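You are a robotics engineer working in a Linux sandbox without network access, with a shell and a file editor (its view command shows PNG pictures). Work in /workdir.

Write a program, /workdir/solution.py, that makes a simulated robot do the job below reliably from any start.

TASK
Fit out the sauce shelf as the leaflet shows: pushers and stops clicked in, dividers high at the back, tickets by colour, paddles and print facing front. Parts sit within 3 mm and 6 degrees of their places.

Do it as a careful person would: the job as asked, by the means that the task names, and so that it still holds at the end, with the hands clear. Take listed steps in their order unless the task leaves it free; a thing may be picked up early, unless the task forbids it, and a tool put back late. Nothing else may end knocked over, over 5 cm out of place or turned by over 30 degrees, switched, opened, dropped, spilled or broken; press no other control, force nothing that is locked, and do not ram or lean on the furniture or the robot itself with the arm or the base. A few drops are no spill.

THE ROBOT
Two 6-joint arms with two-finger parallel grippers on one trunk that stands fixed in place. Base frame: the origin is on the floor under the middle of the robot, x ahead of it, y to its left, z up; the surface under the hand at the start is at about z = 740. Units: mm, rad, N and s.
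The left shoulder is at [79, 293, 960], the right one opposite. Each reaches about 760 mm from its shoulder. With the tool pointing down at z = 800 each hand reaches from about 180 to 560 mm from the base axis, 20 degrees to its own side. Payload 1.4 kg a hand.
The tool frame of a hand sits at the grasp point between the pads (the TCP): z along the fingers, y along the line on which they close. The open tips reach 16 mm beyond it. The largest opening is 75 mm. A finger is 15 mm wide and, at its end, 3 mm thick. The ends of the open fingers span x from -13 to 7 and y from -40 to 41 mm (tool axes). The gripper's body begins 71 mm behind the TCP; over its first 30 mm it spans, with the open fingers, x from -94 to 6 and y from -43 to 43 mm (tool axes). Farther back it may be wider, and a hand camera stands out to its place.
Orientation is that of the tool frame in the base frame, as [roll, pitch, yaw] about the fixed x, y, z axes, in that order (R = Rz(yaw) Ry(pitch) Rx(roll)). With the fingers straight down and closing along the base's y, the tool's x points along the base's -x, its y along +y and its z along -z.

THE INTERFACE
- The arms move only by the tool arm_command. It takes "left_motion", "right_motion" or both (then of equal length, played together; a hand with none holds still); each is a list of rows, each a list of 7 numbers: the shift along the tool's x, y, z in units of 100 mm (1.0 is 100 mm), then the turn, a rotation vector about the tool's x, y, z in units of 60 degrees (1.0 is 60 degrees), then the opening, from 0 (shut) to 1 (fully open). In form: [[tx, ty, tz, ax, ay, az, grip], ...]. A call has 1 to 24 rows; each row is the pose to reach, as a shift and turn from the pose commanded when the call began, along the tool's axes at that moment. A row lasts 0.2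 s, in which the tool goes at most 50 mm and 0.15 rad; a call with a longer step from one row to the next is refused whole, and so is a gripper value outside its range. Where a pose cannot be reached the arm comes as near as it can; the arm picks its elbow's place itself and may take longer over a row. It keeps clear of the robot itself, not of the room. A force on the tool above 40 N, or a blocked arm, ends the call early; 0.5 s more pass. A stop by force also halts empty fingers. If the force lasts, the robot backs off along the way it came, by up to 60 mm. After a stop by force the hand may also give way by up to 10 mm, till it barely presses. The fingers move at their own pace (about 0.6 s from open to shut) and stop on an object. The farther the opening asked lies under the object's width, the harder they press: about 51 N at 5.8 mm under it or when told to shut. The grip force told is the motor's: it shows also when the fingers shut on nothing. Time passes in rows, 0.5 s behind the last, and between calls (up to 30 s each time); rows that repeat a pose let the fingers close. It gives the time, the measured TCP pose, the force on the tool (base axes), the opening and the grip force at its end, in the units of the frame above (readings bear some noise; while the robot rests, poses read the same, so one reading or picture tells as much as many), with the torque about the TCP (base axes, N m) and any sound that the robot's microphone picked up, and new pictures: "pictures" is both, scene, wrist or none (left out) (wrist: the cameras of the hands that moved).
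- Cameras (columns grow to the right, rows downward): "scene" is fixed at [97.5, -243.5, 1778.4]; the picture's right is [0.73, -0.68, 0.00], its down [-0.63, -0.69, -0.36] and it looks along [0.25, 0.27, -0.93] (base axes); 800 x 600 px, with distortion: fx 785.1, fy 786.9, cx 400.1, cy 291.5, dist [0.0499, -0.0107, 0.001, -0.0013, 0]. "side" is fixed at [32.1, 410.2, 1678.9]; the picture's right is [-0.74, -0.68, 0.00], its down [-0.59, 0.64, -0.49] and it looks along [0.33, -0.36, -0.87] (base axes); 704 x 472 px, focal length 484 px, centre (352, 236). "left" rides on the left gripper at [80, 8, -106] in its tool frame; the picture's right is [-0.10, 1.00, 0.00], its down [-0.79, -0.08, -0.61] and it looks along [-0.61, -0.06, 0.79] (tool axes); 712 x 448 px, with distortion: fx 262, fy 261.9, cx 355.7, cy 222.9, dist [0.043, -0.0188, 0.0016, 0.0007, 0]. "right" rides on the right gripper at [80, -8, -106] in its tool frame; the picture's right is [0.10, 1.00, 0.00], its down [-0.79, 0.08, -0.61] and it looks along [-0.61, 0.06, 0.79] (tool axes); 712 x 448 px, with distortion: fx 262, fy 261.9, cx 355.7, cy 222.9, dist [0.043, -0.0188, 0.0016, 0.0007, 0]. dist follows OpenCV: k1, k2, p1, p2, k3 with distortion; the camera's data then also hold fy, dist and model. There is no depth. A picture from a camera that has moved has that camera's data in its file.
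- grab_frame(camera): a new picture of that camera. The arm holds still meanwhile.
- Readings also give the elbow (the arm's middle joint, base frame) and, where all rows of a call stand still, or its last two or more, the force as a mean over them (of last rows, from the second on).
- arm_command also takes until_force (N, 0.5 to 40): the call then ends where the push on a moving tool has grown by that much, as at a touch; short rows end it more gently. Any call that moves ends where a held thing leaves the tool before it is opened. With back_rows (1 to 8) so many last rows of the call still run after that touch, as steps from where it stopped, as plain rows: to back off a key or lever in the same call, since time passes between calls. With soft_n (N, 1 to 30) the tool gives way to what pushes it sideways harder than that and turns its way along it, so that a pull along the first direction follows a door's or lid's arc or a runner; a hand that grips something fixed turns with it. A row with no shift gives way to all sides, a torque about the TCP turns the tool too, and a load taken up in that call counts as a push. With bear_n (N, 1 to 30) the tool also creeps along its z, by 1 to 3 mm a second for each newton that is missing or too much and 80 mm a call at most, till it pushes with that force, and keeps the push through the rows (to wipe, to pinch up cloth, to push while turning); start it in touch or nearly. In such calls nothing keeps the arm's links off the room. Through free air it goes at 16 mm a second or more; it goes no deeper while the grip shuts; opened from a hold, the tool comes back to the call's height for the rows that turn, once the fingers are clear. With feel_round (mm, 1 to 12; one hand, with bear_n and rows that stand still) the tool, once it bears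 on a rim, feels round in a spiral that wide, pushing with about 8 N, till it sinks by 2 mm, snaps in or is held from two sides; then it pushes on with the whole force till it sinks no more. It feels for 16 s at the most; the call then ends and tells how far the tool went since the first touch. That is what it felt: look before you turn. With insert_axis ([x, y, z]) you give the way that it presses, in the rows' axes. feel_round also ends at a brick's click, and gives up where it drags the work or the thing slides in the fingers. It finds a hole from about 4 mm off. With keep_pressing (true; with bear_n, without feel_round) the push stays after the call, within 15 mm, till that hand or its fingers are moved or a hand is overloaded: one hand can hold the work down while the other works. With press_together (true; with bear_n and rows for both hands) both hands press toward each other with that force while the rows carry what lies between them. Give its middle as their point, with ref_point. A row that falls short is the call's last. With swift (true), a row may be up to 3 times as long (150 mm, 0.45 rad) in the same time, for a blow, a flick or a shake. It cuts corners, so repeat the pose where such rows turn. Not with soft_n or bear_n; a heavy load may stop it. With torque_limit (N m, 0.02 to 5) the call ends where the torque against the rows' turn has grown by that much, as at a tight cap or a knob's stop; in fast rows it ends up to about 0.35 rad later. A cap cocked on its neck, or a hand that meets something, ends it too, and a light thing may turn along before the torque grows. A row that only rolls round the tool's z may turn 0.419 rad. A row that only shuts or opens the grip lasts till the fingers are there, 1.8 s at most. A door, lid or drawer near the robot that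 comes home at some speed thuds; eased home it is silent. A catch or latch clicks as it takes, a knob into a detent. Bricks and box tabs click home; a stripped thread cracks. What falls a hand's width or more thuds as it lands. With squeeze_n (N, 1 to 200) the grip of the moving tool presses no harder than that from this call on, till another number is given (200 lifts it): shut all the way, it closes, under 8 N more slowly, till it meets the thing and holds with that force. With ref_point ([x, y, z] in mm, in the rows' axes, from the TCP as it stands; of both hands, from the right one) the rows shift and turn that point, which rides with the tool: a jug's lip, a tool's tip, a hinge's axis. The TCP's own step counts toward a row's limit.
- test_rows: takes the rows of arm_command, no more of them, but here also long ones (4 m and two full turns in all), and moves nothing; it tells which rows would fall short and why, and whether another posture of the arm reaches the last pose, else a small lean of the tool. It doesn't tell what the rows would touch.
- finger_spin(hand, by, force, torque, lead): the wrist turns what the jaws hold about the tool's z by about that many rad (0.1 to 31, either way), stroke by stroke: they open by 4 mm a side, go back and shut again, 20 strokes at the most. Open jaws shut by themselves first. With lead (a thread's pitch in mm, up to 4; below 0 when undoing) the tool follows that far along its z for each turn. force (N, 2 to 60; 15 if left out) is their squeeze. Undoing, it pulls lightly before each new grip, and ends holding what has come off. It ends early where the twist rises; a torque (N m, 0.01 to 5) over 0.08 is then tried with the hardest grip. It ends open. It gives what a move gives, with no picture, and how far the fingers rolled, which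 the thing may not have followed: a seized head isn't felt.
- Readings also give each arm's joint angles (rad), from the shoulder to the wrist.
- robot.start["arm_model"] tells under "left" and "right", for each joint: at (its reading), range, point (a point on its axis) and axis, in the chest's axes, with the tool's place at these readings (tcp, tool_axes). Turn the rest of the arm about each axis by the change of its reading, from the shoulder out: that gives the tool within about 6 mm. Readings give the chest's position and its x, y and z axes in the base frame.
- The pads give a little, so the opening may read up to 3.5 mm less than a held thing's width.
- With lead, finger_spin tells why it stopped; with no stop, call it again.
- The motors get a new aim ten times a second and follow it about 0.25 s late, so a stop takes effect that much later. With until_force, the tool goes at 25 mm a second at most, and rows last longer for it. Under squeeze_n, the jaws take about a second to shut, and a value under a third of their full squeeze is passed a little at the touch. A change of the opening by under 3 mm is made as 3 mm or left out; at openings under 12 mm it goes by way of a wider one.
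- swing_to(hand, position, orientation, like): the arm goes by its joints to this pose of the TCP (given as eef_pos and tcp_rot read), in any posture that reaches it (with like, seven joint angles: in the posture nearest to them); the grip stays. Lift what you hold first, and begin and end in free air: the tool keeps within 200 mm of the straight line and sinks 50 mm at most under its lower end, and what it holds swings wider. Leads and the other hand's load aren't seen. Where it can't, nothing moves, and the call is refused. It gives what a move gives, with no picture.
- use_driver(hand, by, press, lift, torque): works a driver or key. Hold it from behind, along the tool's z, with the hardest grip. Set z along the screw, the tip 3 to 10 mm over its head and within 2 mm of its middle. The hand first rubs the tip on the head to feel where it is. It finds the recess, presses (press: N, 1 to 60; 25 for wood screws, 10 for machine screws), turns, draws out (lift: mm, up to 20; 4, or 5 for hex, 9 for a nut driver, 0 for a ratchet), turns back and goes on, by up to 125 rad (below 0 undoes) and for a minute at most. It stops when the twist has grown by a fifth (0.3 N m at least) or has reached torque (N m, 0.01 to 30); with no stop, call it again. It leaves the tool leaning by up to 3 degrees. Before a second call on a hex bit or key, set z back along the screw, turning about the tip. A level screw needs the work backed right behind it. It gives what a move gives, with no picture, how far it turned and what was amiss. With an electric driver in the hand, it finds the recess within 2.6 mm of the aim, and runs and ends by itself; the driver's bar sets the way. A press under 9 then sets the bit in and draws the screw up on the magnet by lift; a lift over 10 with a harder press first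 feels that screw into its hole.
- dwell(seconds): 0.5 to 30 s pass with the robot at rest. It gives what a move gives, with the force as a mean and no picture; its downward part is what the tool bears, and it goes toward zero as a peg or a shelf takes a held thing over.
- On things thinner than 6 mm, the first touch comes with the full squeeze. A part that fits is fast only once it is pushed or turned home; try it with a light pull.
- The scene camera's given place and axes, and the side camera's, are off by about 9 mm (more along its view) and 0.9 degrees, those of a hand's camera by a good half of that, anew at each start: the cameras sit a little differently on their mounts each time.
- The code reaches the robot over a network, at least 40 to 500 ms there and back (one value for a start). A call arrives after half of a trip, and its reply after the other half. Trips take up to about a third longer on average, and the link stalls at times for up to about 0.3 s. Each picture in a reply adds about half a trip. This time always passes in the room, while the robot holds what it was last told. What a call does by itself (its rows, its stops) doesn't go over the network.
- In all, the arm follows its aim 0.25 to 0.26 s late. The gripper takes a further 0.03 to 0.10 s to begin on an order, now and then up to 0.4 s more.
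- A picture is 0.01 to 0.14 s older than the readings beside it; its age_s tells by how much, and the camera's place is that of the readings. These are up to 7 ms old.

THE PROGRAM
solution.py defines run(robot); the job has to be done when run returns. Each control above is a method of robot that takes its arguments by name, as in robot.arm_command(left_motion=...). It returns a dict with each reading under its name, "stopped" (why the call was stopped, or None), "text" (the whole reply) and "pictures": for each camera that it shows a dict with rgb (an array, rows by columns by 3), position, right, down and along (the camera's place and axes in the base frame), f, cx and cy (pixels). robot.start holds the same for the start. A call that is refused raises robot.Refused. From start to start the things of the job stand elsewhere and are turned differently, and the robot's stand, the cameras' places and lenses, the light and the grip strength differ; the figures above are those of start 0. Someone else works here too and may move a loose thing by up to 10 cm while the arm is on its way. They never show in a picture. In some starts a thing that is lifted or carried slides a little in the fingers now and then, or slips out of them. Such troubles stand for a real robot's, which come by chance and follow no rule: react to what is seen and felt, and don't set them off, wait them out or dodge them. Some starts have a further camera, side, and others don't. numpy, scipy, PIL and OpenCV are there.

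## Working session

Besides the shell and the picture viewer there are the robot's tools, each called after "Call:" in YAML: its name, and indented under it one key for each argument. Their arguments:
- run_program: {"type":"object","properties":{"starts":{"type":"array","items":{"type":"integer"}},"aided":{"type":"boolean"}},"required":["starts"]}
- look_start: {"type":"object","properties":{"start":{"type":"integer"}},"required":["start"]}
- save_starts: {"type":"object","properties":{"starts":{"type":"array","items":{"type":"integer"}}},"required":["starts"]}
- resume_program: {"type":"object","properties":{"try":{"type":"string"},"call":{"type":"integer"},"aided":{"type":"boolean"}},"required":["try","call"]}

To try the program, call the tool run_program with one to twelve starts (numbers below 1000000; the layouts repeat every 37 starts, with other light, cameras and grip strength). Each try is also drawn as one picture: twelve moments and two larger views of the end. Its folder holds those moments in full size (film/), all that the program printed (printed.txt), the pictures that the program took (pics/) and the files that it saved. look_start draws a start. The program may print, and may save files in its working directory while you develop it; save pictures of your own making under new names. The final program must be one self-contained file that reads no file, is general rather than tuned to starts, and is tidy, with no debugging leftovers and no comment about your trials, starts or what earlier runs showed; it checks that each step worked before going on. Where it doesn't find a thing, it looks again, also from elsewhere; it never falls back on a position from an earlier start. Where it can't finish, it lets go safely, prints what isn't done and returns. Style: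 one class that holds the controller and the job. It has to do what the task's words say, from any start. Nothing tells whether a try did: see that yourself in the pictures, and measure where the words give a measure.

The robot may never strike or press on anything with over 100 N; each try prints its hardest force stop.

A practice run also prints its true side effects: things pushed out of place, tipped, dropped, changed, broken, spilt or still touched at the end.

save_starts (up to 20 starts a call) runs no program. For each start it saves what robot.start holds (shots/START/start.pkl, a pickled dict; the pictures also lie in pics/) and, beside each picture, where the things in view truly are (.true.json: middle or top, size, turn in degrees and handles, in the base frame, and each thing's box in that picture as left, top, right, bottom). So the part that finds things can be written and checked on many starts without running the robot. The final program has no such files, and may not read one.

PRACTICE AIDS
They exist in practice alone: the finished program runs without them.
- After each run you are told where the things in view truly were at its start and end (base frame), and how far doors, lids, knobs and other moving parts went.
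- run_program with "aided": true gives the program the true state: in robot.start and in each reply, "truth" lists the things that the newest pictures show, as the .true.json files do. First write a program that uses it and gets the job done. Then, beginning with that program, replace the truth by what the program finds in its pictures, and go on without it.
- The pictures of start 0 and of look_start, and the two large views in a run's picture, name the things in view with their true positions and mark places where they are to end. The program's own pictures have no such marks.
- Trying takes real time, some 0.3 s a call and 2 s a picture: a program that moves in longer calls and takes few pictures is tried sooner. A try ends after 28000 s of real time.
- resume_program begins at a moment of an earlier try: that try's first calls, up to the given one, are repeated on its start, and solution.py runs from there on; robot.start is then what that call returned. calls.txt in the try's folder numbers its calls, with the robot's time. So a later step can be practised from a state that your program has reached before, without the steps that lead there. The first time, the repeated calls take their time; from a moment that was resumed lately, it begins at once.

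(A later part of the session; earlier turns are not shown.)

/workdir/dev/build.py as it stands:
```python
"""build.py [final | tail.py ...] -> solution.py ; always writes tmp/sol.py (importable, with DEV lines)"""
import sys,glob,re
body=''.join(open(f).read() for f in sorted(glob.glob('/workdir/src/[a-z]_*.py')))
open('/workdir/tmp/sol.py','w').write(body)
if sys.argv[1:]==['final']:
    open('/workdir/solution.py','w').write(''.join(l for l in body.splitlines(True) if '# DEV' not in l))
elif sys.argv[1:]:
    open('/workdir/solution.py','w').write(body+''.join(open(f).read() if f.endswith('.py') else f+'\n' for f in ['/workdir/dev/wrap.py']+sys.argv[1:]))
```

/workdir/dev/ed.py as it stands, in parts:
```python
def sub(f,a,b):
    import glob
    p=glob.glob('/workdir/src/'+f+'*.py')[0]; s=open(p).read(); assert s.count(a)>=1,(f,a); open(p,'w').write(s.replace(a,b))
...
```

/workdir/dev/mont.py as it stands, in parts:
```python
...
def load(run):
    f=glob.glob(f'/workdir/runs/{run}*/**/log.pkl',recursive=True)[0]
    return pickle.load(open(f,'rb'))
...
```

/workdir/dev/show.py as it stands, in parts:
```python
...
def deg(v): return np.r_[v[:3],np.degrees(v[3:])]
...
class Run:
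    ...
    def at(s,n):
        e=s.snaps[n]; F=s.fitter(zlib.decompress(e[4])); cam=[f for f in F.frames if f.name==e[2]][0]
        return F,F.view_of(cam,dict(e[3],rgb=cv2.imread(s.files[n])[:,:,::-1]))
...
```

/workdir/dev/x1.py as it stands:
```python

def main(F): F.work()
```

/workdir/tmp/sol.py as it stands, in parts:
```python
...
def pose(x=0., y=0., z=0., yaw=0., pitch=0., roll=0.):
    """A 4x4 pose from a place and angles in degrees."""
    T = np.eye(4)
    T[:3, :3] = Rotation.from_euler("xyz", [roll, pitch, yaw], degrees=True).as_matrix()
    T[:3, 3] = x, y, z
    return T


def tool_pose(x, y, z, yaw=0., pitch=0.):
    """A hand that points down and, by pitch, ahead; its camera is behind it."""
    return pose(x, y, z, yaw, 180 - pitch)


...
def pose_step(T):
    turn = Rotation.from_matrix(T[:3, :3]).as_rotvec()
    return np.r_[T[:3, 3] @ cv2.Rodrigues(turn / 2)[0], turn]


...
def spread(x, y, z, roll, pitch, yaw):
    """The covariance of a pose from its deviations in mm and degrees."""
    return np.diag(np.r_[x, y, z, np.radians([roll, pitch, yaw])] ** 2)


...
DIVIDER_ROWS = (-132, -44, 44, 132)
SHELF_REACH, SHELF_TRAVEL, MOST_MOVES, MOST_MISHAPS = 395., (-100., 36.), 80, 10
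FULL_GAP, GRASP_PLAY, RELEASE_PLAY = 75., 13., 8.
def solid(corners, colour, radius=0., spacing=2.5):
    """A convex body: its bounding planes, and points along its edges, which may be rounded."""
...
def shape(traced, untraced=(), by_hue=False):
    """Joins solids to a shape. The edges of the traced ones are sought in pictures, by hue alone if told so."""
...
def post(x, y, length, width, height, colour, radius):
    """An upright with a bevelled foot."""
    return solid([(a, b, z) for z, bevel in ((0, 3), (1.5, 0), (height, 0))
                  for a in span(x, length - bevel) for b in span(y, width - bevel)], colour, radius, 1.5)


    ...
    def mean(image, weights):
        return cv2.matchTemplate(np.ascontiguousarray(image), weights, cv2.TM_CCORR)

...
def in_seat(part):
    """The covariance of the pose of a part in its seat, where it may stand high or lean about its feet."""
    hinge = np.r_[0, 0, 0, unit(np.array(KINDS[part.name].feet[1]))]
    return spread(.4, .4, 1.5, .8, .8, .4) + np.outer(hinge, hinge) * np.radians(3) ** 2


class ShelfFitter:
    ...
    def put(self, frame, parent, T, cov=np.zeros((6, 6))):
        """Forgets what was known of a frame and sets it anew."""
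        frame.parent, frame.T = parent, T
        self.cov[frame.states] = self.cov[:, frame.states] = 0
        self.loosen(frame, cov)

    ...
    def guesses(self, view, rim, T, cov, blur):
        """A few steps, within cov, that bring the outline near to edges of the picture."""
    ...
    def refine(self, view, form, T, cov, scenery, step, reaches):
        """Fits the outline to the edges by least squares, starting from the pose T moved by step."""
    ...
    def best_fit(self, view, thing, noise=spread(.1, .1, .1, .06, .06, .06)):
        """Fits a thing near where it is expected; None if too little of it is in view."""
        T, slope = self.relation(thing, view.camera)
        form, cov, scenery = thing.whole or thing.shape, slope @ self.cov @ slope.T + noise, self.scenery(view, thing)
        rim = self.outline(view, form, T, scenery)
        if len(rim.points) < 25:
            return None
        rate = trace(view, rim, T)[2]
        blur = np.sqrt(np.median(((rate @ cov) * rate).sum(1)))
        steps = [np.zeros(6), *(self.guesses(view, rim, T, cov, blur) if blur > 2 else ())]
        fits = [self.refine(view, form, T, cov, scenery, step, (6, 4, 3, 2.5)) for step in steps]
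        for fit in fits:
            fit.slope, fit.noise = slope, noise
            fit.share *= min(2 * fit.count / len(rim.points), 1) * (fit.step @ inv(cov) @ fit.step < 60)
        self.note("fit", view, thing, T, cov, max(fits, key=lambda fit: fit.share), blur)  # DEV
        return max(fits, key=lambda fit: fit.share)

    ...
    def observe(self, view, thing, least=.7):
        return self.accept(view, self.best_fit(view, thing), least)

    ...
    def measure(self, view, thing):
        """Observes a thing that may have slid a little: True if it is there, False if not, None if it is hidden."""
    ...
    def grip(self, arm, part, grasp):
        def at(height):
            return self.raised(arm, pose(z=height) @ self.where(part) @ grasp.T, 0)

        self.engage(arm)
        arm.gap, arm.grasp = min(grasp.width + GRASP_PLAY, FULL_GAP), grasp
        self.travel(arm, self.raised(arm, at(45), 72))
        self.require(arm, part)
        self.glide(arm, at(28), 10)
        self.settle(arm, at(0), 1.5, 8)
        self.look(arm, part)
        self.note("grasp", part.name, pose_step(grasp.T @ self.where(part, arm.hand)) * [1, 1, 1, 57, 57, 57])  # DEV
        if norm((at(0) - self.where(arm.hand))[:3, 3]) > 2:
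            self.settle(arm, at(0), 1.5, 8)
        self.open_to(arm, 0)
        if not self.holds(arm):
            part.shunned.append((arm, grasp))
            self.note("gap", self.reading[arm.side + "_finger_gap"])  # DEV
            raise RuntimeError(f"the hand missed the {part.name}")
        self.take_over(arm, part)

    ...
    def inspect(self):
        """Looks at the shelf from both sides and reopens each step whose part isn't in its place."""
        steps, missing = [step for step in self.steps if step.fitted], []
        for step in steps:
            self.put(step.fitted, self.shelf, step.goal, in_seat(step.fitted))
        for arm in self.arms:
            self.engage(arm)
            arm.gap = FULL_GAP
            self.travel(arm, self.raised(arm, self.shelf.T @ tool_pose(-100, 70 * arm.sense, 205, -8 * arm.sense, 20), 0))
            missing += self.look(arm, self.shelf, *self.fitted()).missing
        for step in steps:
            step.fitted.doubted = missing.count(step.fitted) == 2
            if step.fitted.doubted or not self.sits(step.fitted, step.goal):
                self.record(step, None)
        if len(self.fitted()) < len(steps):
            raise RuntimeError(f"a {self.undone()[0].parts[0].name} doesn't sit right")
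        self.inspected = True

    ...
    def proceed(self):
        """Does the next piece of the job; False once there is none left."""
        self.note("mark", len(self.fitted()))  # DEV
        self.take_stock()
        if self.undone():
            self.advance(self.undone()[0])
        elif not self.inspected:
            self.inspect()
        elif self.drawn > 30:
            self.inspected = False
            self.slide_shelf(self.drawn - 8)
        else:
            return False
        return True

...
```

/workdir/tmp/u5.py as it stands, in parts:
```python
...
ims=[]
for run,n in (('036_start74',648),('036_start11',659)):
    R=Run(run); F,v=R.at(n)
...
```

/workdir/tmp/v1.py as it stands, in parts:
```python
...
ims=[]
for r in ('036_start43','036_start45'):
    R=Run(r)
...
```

View /workdir/tmp/a.png

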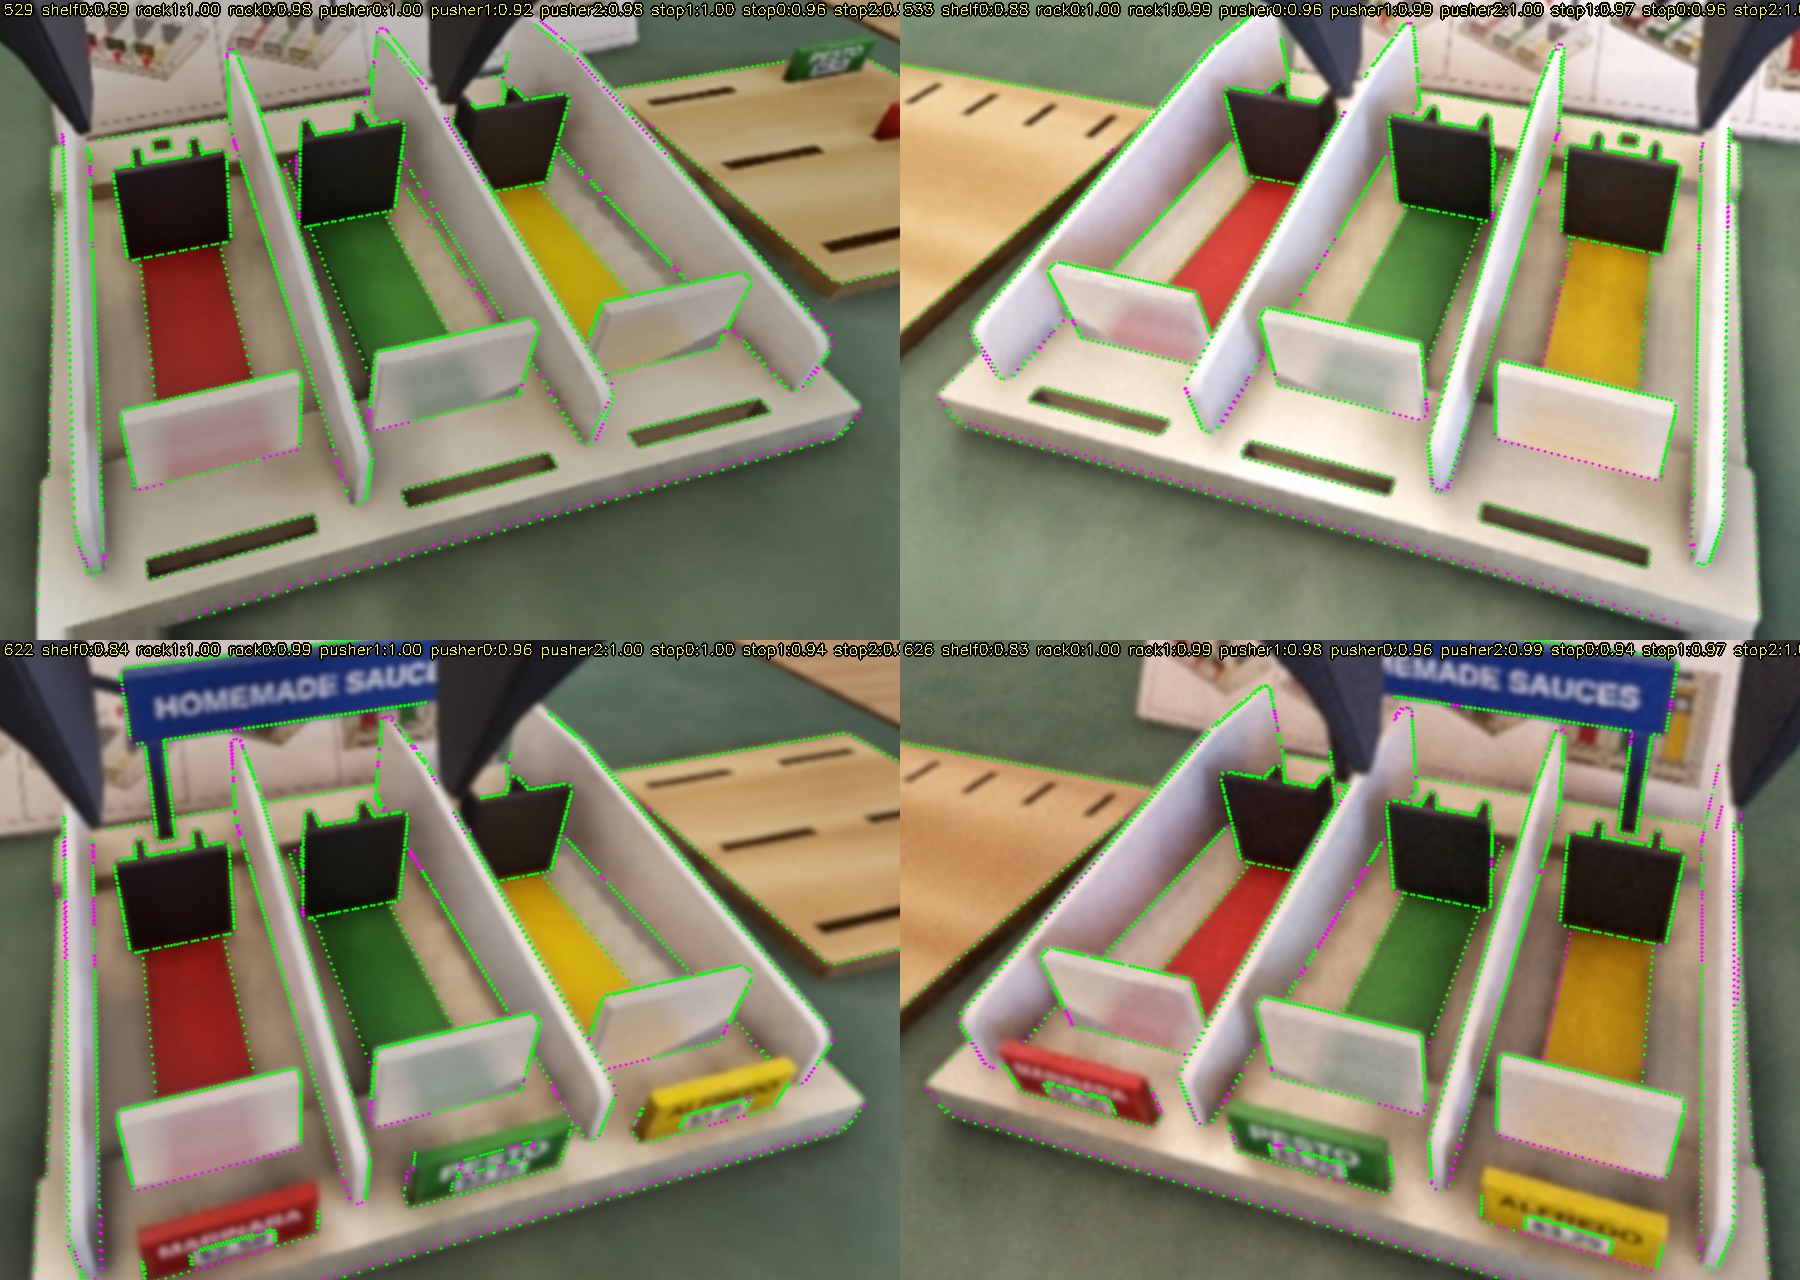

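```bash
cd /workdir && export OMP_NUM_THREADS=1 && python - <<'E'
import json,glob
f=sorted(glob.glob('shots/*/pics/*scene.true.json')+glob.glob('shots/*/*scene*.true.json'))[0]; d=json.load(open(f))
L=d if isinstance(d,list) else d.get('things',d)
for t in L:
    if any(k in str(t.get('name')) for k in ('ivider','eader')): print({k:v for k,v in t.items() if k!='box'})
E
cat > tmp/v2.py <<'E'
import sys; sys.path.insert(0,'dev')
from show import *
def dshape(L=104,c=0):
    profile=((-L,11),(L,11),(L,68-c),(L-c,68),(53,68),(-L+c,40+c*.18),(-L,40-c)) if c else ((-L,11),(L,11),(L,68),(53,68),(-L,40))
    return shape([solid([(x,y,z) for x,z in profile for y in (-2.5,2.5)],"clear",1)]+[post(x,0,20,5,13,"clear",.7) for x in (-93,93)])
forms=[dshape(),dshape(103),dshape(103,2.5),dshape(102,2.5)]
A=[]
for r in ('036_start43','036_start45','036_start74','036_start11'):
    R=Run(r)
    ns=[n for n in R.snaps if len({e[2] for e in R.log if e[0]=='fit' and e[1]==n and e[2].startswith('divider')})>=3]
    for n in ns:
        F,v=R.at(n)
        for h in F.holders[::-1]: F.observe(v,h)
        out=[]
        for st in F.steps[6:10]:
            d=st.fitted; row=[]
            for form,off in [(f,np.eye(4)) for f in forms]+[(forms[2],o) for o in (pose(roll=7),pose(roll=-7),pose(z=4),pose(z=3,pitch=1.8))]:
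                d.shape=form
                F.put(d,F.shelf,st.goal@off,spread(.3,.3,.3,.8,.1,.15)); fit=F.best_fit(v,d); row.append(fit.share)
            F.put(d,F.shelf,st.goal,spread(.3,.3,.3,.8,.1,.15)); out.append(row)
        A.append(out); print(r,n,' | '.join(' '.join('%2d'%(x*99) for x in row) for row in out))
print(np.mean(A,(0,1)))
E
python tmp/v2.py
```

```text
{'name': 'lane divider', 'centre': [400.0, 281.0, 775.0], 'size': [5.0, 208.0, 68.0], 'yaw': -90.0, 'tilt': 0, 'foot_top_z': [741.0, 809.0]}
{'name': 'lane divider', 'centre': [400.0, 323.0, 775.0], 'size': [5.0, 208.0, 68.0], 'yaw': -90.0, 'tilt': 0, 'foot_top_z': [741.0, 809.0]}
{'name': 'lane divider', 'centre': [400.0, 365.0, 775.0], 'size': [5.0, 208.0, 68.0], 'yaw': -90.0, 'tilt': 0, 'foot_top_z': [741.0, 809.0]}
{'name': 'lane divider', 'centre': [400.0, 407.0, 775.0], 'size': [5.0, 208.0, 68.0], 'yaw': -90.0, 'tilt': 0, 'foot_top_z': [741.0, 809.0]}
{'name': 'header sign', 'centre': [400.0, 453.0, 800.0], 'size': [200.0, 10.0, 120.0], 'yaw': 0.0, 'tilt': 0, 'foot_top_z': [740.0, 860.0]}
036_start43 529 90 88 88 85 89 47 82 59 | 90 90 92 91 90 34 86 56 | 96 97 98 97  0 81 91 90 | 91 94 94 93 88 73 91 91
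036_start43 533 94 93 93 93 65 80 85 89 | 95 96 97 96 80 96 93 96 | 91 93 94 95  0 94 81 74 | 94 95 96 90  0 97 89 65
036_start43 696 91 90 89 88 90 39 84 56 | 90 89 89 86 90 37 82 58 | 97 97 97 98  0 86 93 91 | 89 88 88 89 81 66 86 90
036_start43 700 93 93 93 93 66 79 90 90 | 96 96 96 97 63 97 89 95 | 88 89 88 91  0 91 81 84 | 94 92 92 93  0 94 90 71
036_start45 622 92 94 93 89 95  0 89 70 | 92 90 92 88 89 34 83 86 | 91 91 92 92 92  0 88 86 | 77 73 73 73 67 63 73 74
036_start45 626 50 53 51 52 51 60 57 55 | 97 97 97 98 71  0 91 95 | 82 81 83 85  0 82 79 77 | 92 89 88 89  0 91 86 78
036_start74 648 89 88 88 87 90 43 83 59 | 85 85 86 85 86 37 82 79 | 95 94 93 94  0  0 92 90 | 86 85 85 84 91 69 65 60
036_start74 652 62 61 62 60 61 73 64 60 | 94 96 97 95 78 97 89 90 | 93 90 91 91 38 92 86 89 | 93 94 93 94 95  0 91 66
036_start74 709 89 88 87 87 89 85 82 65 | 85 86 86 87 81 79 81 76 | 91 94 94 94  0 67 90 91 | 69 64 65 65 80 60 68 66
036_start74 713 71 72 72 69 85 70 74 70 | 93 94 94 94 80 95 86 91 | 88 87 87 89 33 89 82 84 | 95 93 93 93  0 93 89 62
036_start11 659 92 93 94 90 95  0 87 65 | 93 96 97 92 97  0 90 84 | 96 98 99 98  0  0 93 97 | 73 51 65 49 63 60 51 58
036_start11 663 70 70 72 72 62 76 68 61 | 93 95 96 95 49 95 88 94 | 87 88 89 88  0 87 78 81 | 93 92 93 91  0 92 86 68
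036_start11 696 93 92 94 92 92  0 89 61 | 95 97 97 95  0  0 91 75 | 97 98 99 99  0  0 94 96 | 78 51 57 57 79 68 61 59
036_start11 700 72 72 73 71 65 79 67 64 | 93 96 96 96 44 96 89 95 | 87 88 89 89  0 88 77 83 | 94 95 95 93  0 96 87 68
036_start11 740 93 93 93 92 93  0 90 62 | 98 97 99 94  0  0 93 66 | 92 93 93 94  0 70 91 89 | 82 83 82 84 62 59 50 49
036_start11 744 90 89 89 89 72 75 90 86 | 88 86 88 89 61 87 85 83 | 79 80 82 84  0 80 70 73 | 94 94 93 92  0 94 81 57
[0.9  0.89 0.9  0.89 0.51 0.61 0.84 0.77]
```

```bash
cd /workdir && export OMP_NUM_THREADS=1 && cat dev/ed.py && python - <<'E'
import sys; sys.path.insert(0,'dev')
from ed import *
sub('d',"""        steps = [np.zeros(6), *(self.guesses(view, rim, T, cov, blur) if blur > 2 else ())]
        fits = [self.refine(view, form, T, cov, scenery, step, (6, 4, 3, 2.5)) for step in steps]
""","""        steps = [np.zeros(6), *(self.guesses(view, rim, T, cov, blur) if blur > 2 else ())]
        fits = [self.refine(view, form, T, cov, scenery, step, (6, 4, 3, 2.5)) for step in steps]
        fits.append(self.refine(view, form, T, cov, scenery, np.zeros(6), (2, 2.5)))
""")
E
python dev/build.py; cat > tmp/v3.py <<'E'
import sys; sys.path.insert(0,'dev')
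from show import *
for r in ('036_start43','036_start45','036_start74','036_start11'):
    R=Run(r)
    ns=[n for n in R.snaps if len({e[2] for e in R.log if e[0]=='fit' and e[1]==n and e[2].startswith('divider')})>=3]
    for n in ns:
      for off in (pose(),pose(roll=7)):
        F,v=R.at(n)
        for h in F.holders[::-1]: F.observe(v,h)
        out=[]
        for st in F.steps[6:10]:
            d=st.fitted
            F.put(d,F.shelf,st.goal@off,in_seat(d)); F.notes.clear(); m=F.measure(v,d); s=deg(pose_step(inv(st.goal)@d.T))
            out.append('%s %.2f z%4.1f r%4.1f p%4.1f'%(str(m)[0],[x for x in F.notes if x[0]=='fit'][0][5].share,s[2],s[3],s[4]))
        print(r[9:],n,' | '.join(out))
E
python tmp/v3.py
```

```text
def sub(f,a,b):
    import glob
    p=glob.glob('/workdir/src/'+f+'*.py')[0]; s=open(p).read(); assert s.count(a)>=1,(f,a); open(p,'w').write(s.replace(a,b))
def cut(f,a,b,new):
    import glob
    p=glob.glob('/workdir/src/'+f+'*.py')[0]; s=open(p).read(); i=s.index(a); j=s.index(b,i) if b else len(s); open(p,'w').write(s[:i]+new+s[j:])
43 529 T 0.91 z-0.4 r 1.2 p-0.0 | T 0.90 z 0.3 r 0.5 p 0.3 | T 0.99 z-0.9 r 0.5 p 0.3 | T 0.95 z 0.0 r 0.1 p-0.3
43 529 T 0.92 z-0.6 r 1.4 p 0.0 | T 0.91 z 0.2 r 0.7 p 0.3 | T 0.99 z-1.0 r 0.7 p 0.4 | T 0.95 z 0.8 r 0.2 p 0.2
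43 533 T 0.95 z-0.3 r 0.1 p-0.2 | T 0.97 z 0.7 r-0.4 p 0.1 | T 0.95 z-0.7 r-1.3 p-0.2 | T 0.96 z 0.3 r-1.2 p-0.0
43 533 T 0.68 z-0.9 r 5.1 p 0.3 | T 0.95 z 2.4 r-0.1 p-0.6 | T 0.93 z-0.7 r-1.1 p-0.2 | T 0.96 z 0.5 r-0.9 p-0.0
43 696 T 0.92 z-0.5 r 1.1 p-0.1 | T 0.92 z-0.0 r 0.3 p-0.2 | T 0.99 z-0.9 r 0.4 p-0.0 | T 0.93 z 0.6 r-0.2 p-0.5
43 696 T 0.92 z-0.7 r 1.3 p 0.1 | T 0.91 z-0.1 r 0.4 p-0.1 | T 0.99 z 0.3 r 0.2 p-0.4 | T 0.83 z 0.4 r 5.7 p 0.1
43 700 T 0.96 z-0.3 r 0.1 p-0.2 | T 0.98 z-0.5 r-0.6 p 0.3 | T 0.92 z-0.7 r-1.4 p-0.2 | T 0.96 z 0.3 r-1.1 p-0.0
43 700 T 0.96 z-0.3 r 0.1 p-0.1 | T 0.95 z 0.5 r-0.5 p-0.0 | T 0.91 z 0.7 r-1.2 p 1.3 | T 0.96 z 0.5 r-0.8 p-0.0
45 622 T 0.95 z-0.2 r 1.4 p 0.1 | T 0.93 z 1.2 r 0.5 p-0.3 | T 0.93 z 1.8 r 0.2 p-0.9 | T 0.80 z-0.2 r-0.3 p-0.7
45 622 T 0.94 z-0.4 r 1.7 p 0.2 | T 0.91 z 1.0 r 0.6 p-0.2 | T 0.92 z 1.8 r 0.3 p-1.0 | T 0.79 z-0.1 r-0.2 p-0.8
45 626 T 0.71 z-0.8 r 2.0 p-0.6 | T 0.98 z-0.7 r-0.5 p 0.9 | T 0.86 z 0.2 r-2.1 p 0.0 | T 0.93 z-0.1 r-1.6 p 0.1
45 626 T 0.69 z-1.2 r 2.2 p-0.4 | T 0.95 z-0.4 r-0.3 p 0.7 | T 0.86 z 0.2 r-1.8 p 0.0 | T 0.93 z 0.1 r-1.4 p 0.0
74 648 T 0.91 z-0.2 r 1.2 p 0.1 | T 0.87 z-0.2 r 0.1 p-0.2 | T 0.96 z-1.1 r 0.4 p 0.3 | T 0.85 z-0.4 r 0.5 p 0.3
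74 648 T 0.91 z-0.3 r 1.6 p 0.4 | T 0.86 z-0.9 r 0.8 p 0.1 | T 0.96 z-1.2 r 0.5 p 0.3 | T 0.90 z 2.2 r 6.2 p 1.2
74 652 T 0.69 z 0.1 r 0.4 p-0.2 | T 0.99 z-1.8 r-0.8 p 0.6 | T 0.94 z-1.5 r-1.8 p 0.3 | T 0.95 z 0.1 r-1.0 p 0.4
74 652 T 0.64 z-0.0 r 0.5 p-0.2 | T 0.99 z-1.8 r-0.7 p 0.6 | T 0.93 z-0.8 r-1.7 p 1.1 | T 0.95 z 0.4 r-1.0 p 0.7
74 709 T 0.91 z 0.0 r 0.9 p-0.0 | T 0.86 z-0.3 r 0.1 p 0.1 | T 0.95 z 0.3 r 0.2 p-0.2 | T 0.69 z 1.2 r-0.1 p 0.2
74 709 T 0.90 z 0.4 r 1.0 p 0.6 | T 0.88 z-0.3 r 0.2 p 0.1 | T 0.95 z 0.2 r 0.3 p-0.1 | T 0.82 z 0.7 r 6.5 p 0.2
74 713 T 0.75 z 0.7 r 0.4 p-0.2 | T 0.95 z-0.9 r-0.7 p 0.8 | T 0.92 z 0.0 r-2.0 p 1.8 | T 0.96 z-0.4 r-1.3 p-0.3
74 713 T 0.76 z 1.3 r 0.5 p 0.5 | T 0.93 z 0.5 r-0.5 p-0.7 | T 0.91 z 0.2 r-1.8 p 1.9 | T 0.95 z 0.1 r-1.3 p 0.6
11 659 T 0.94 z 0.1 r 0.9 p 0.1 | T 0.96 z-0.5 r 0.8 p 0.2 | T 1.00 z-1.4 r 0.4 p 0.6 | T 0.80 z 0.8 r 0.2 p-0.0
11 659 T 0.94 z 0.0 r 1.1 p 0.1 | T 0.96 z-0.6 r 0.9 p 0.2 | T 1.00 z-1.4 r 0.5 p 0.6 | T 0.63 z-0.5 r 8.0 p 0.0
11 663 T 0.79 z 0.7 r 0.3 p-0.2 | T 0.96 z 0.6 r-0.4 p 0.5 | T 0.89 z 0.2 r-1.3 p 0.2 | T 0.95 z 0.0 r-1.4 p 0.5
11 663 T 0.68 z 2.5 r 4.2 p 1.5 | T 0.96 z 0.6 r-0.3 p 0.4 | T 0.84 z 1.0 r-1.4 p 1.4 | T 0.95 z 0.2 r-1.2 p 0.4
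11 696 T 0.95 z 0.1 r 1.0 p-0.1 | T 0.98 z-0.5 r 0.7 p 0.1 | T 1.00 z-1.3 r 0.4 p 0.3 | T 0.90 z 0.9 r 0.3 p-0.3
11 696 T 0.94 z-0.0 r 1.2 p-0.1 | T 0.97 z-0.5 r 0.9 p 0.1 | T 1.00 z-1.3 r 0.5 p 0.3 | T 0.79 z 0.4 r 6.1 p-0.1
11 700 T 0.84 z 0.8 r 0.3 p-0.1 | T 0.97 z-0.6 r-0.5 p 0.8 | T 0.89 z 0.2 r-1.2 p 0.4 | T 0.94 z-0.3 r-1.6 p 0.3
11 700 T 0.70 z 0.7 r 0.6 p-0.3 | T 0.97 z-0.6 r-0.4 p 0.8 | T 0.85 z 1.4 r-1.1 p 1.3 | T 0.94 z-0.1 r-1.4 p 0.3
11 740 T 0.94 z-0.2 r 0.9 p-0.2 | T 0.99 z-0.9 r 0.7 p 0.0 | T 0.94 z-1.1 r 0.6 p 0.2 | T 0.82 z-0.4 r 0.2 p-0.5
11 740 T 0.94 z-0.0 r 1.2 p 0.4 | T 0.99 z-1.0 r 0.9 p 0.0 | T 0.93 z 1.7 r 0.1 p-0.9 | T 0.82 z-0.3 r 0.2 p-0.6
11 744 T 0.90 z-0.3 r 0.3 p-0.2 | T 0.88 z 1.5 r-0.4 p-0.1 | T 0.81 z 0.5 r-0.3 p 0.1 | T 0.95 z-1.1 r-2.2 p 0.0
11 744 T 0.77 z-0.8 r 0.5 p-0.3 | T 0.86 z 1.3 r-0.5 p 0.2 | T 0.79 z 1.7 r-0.5 p 1.2 | T 0.95 z-0.6 r-2.0 p 0.5
```

```bash
cd /workdir && export OMP_NUM_THREADS=1 && python - <<'E'
import sys; sys.path.insert(0,'dev')
from ed import *
sub('h',"tool_pose(-100, 70 * arm.sense, 205, -8 * arm.sense, 20)","tool_pose(-85, 150 * arm.sense, 205, -25 * arm.sense, 22)")
sub('b',"395., (-100., 36.), 80, 10","395., (-100., 36.), 100, 14")
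sub('h',"""        if self.drawn > 30:
            print("The shelf has""","""        elif not self.inspected:
            print("The fitted parts have not passed their last inspection.")
        if self.drawn > 30:
            print("The shelf has""")
sub('g',"""            part.shunned.append((arm, grasp))
""","""            part.shunned.append((arm, grasp))
            part.doubted = True
""")
E
python dev/build.py dev/x1.py
```

```text
(no output)
```

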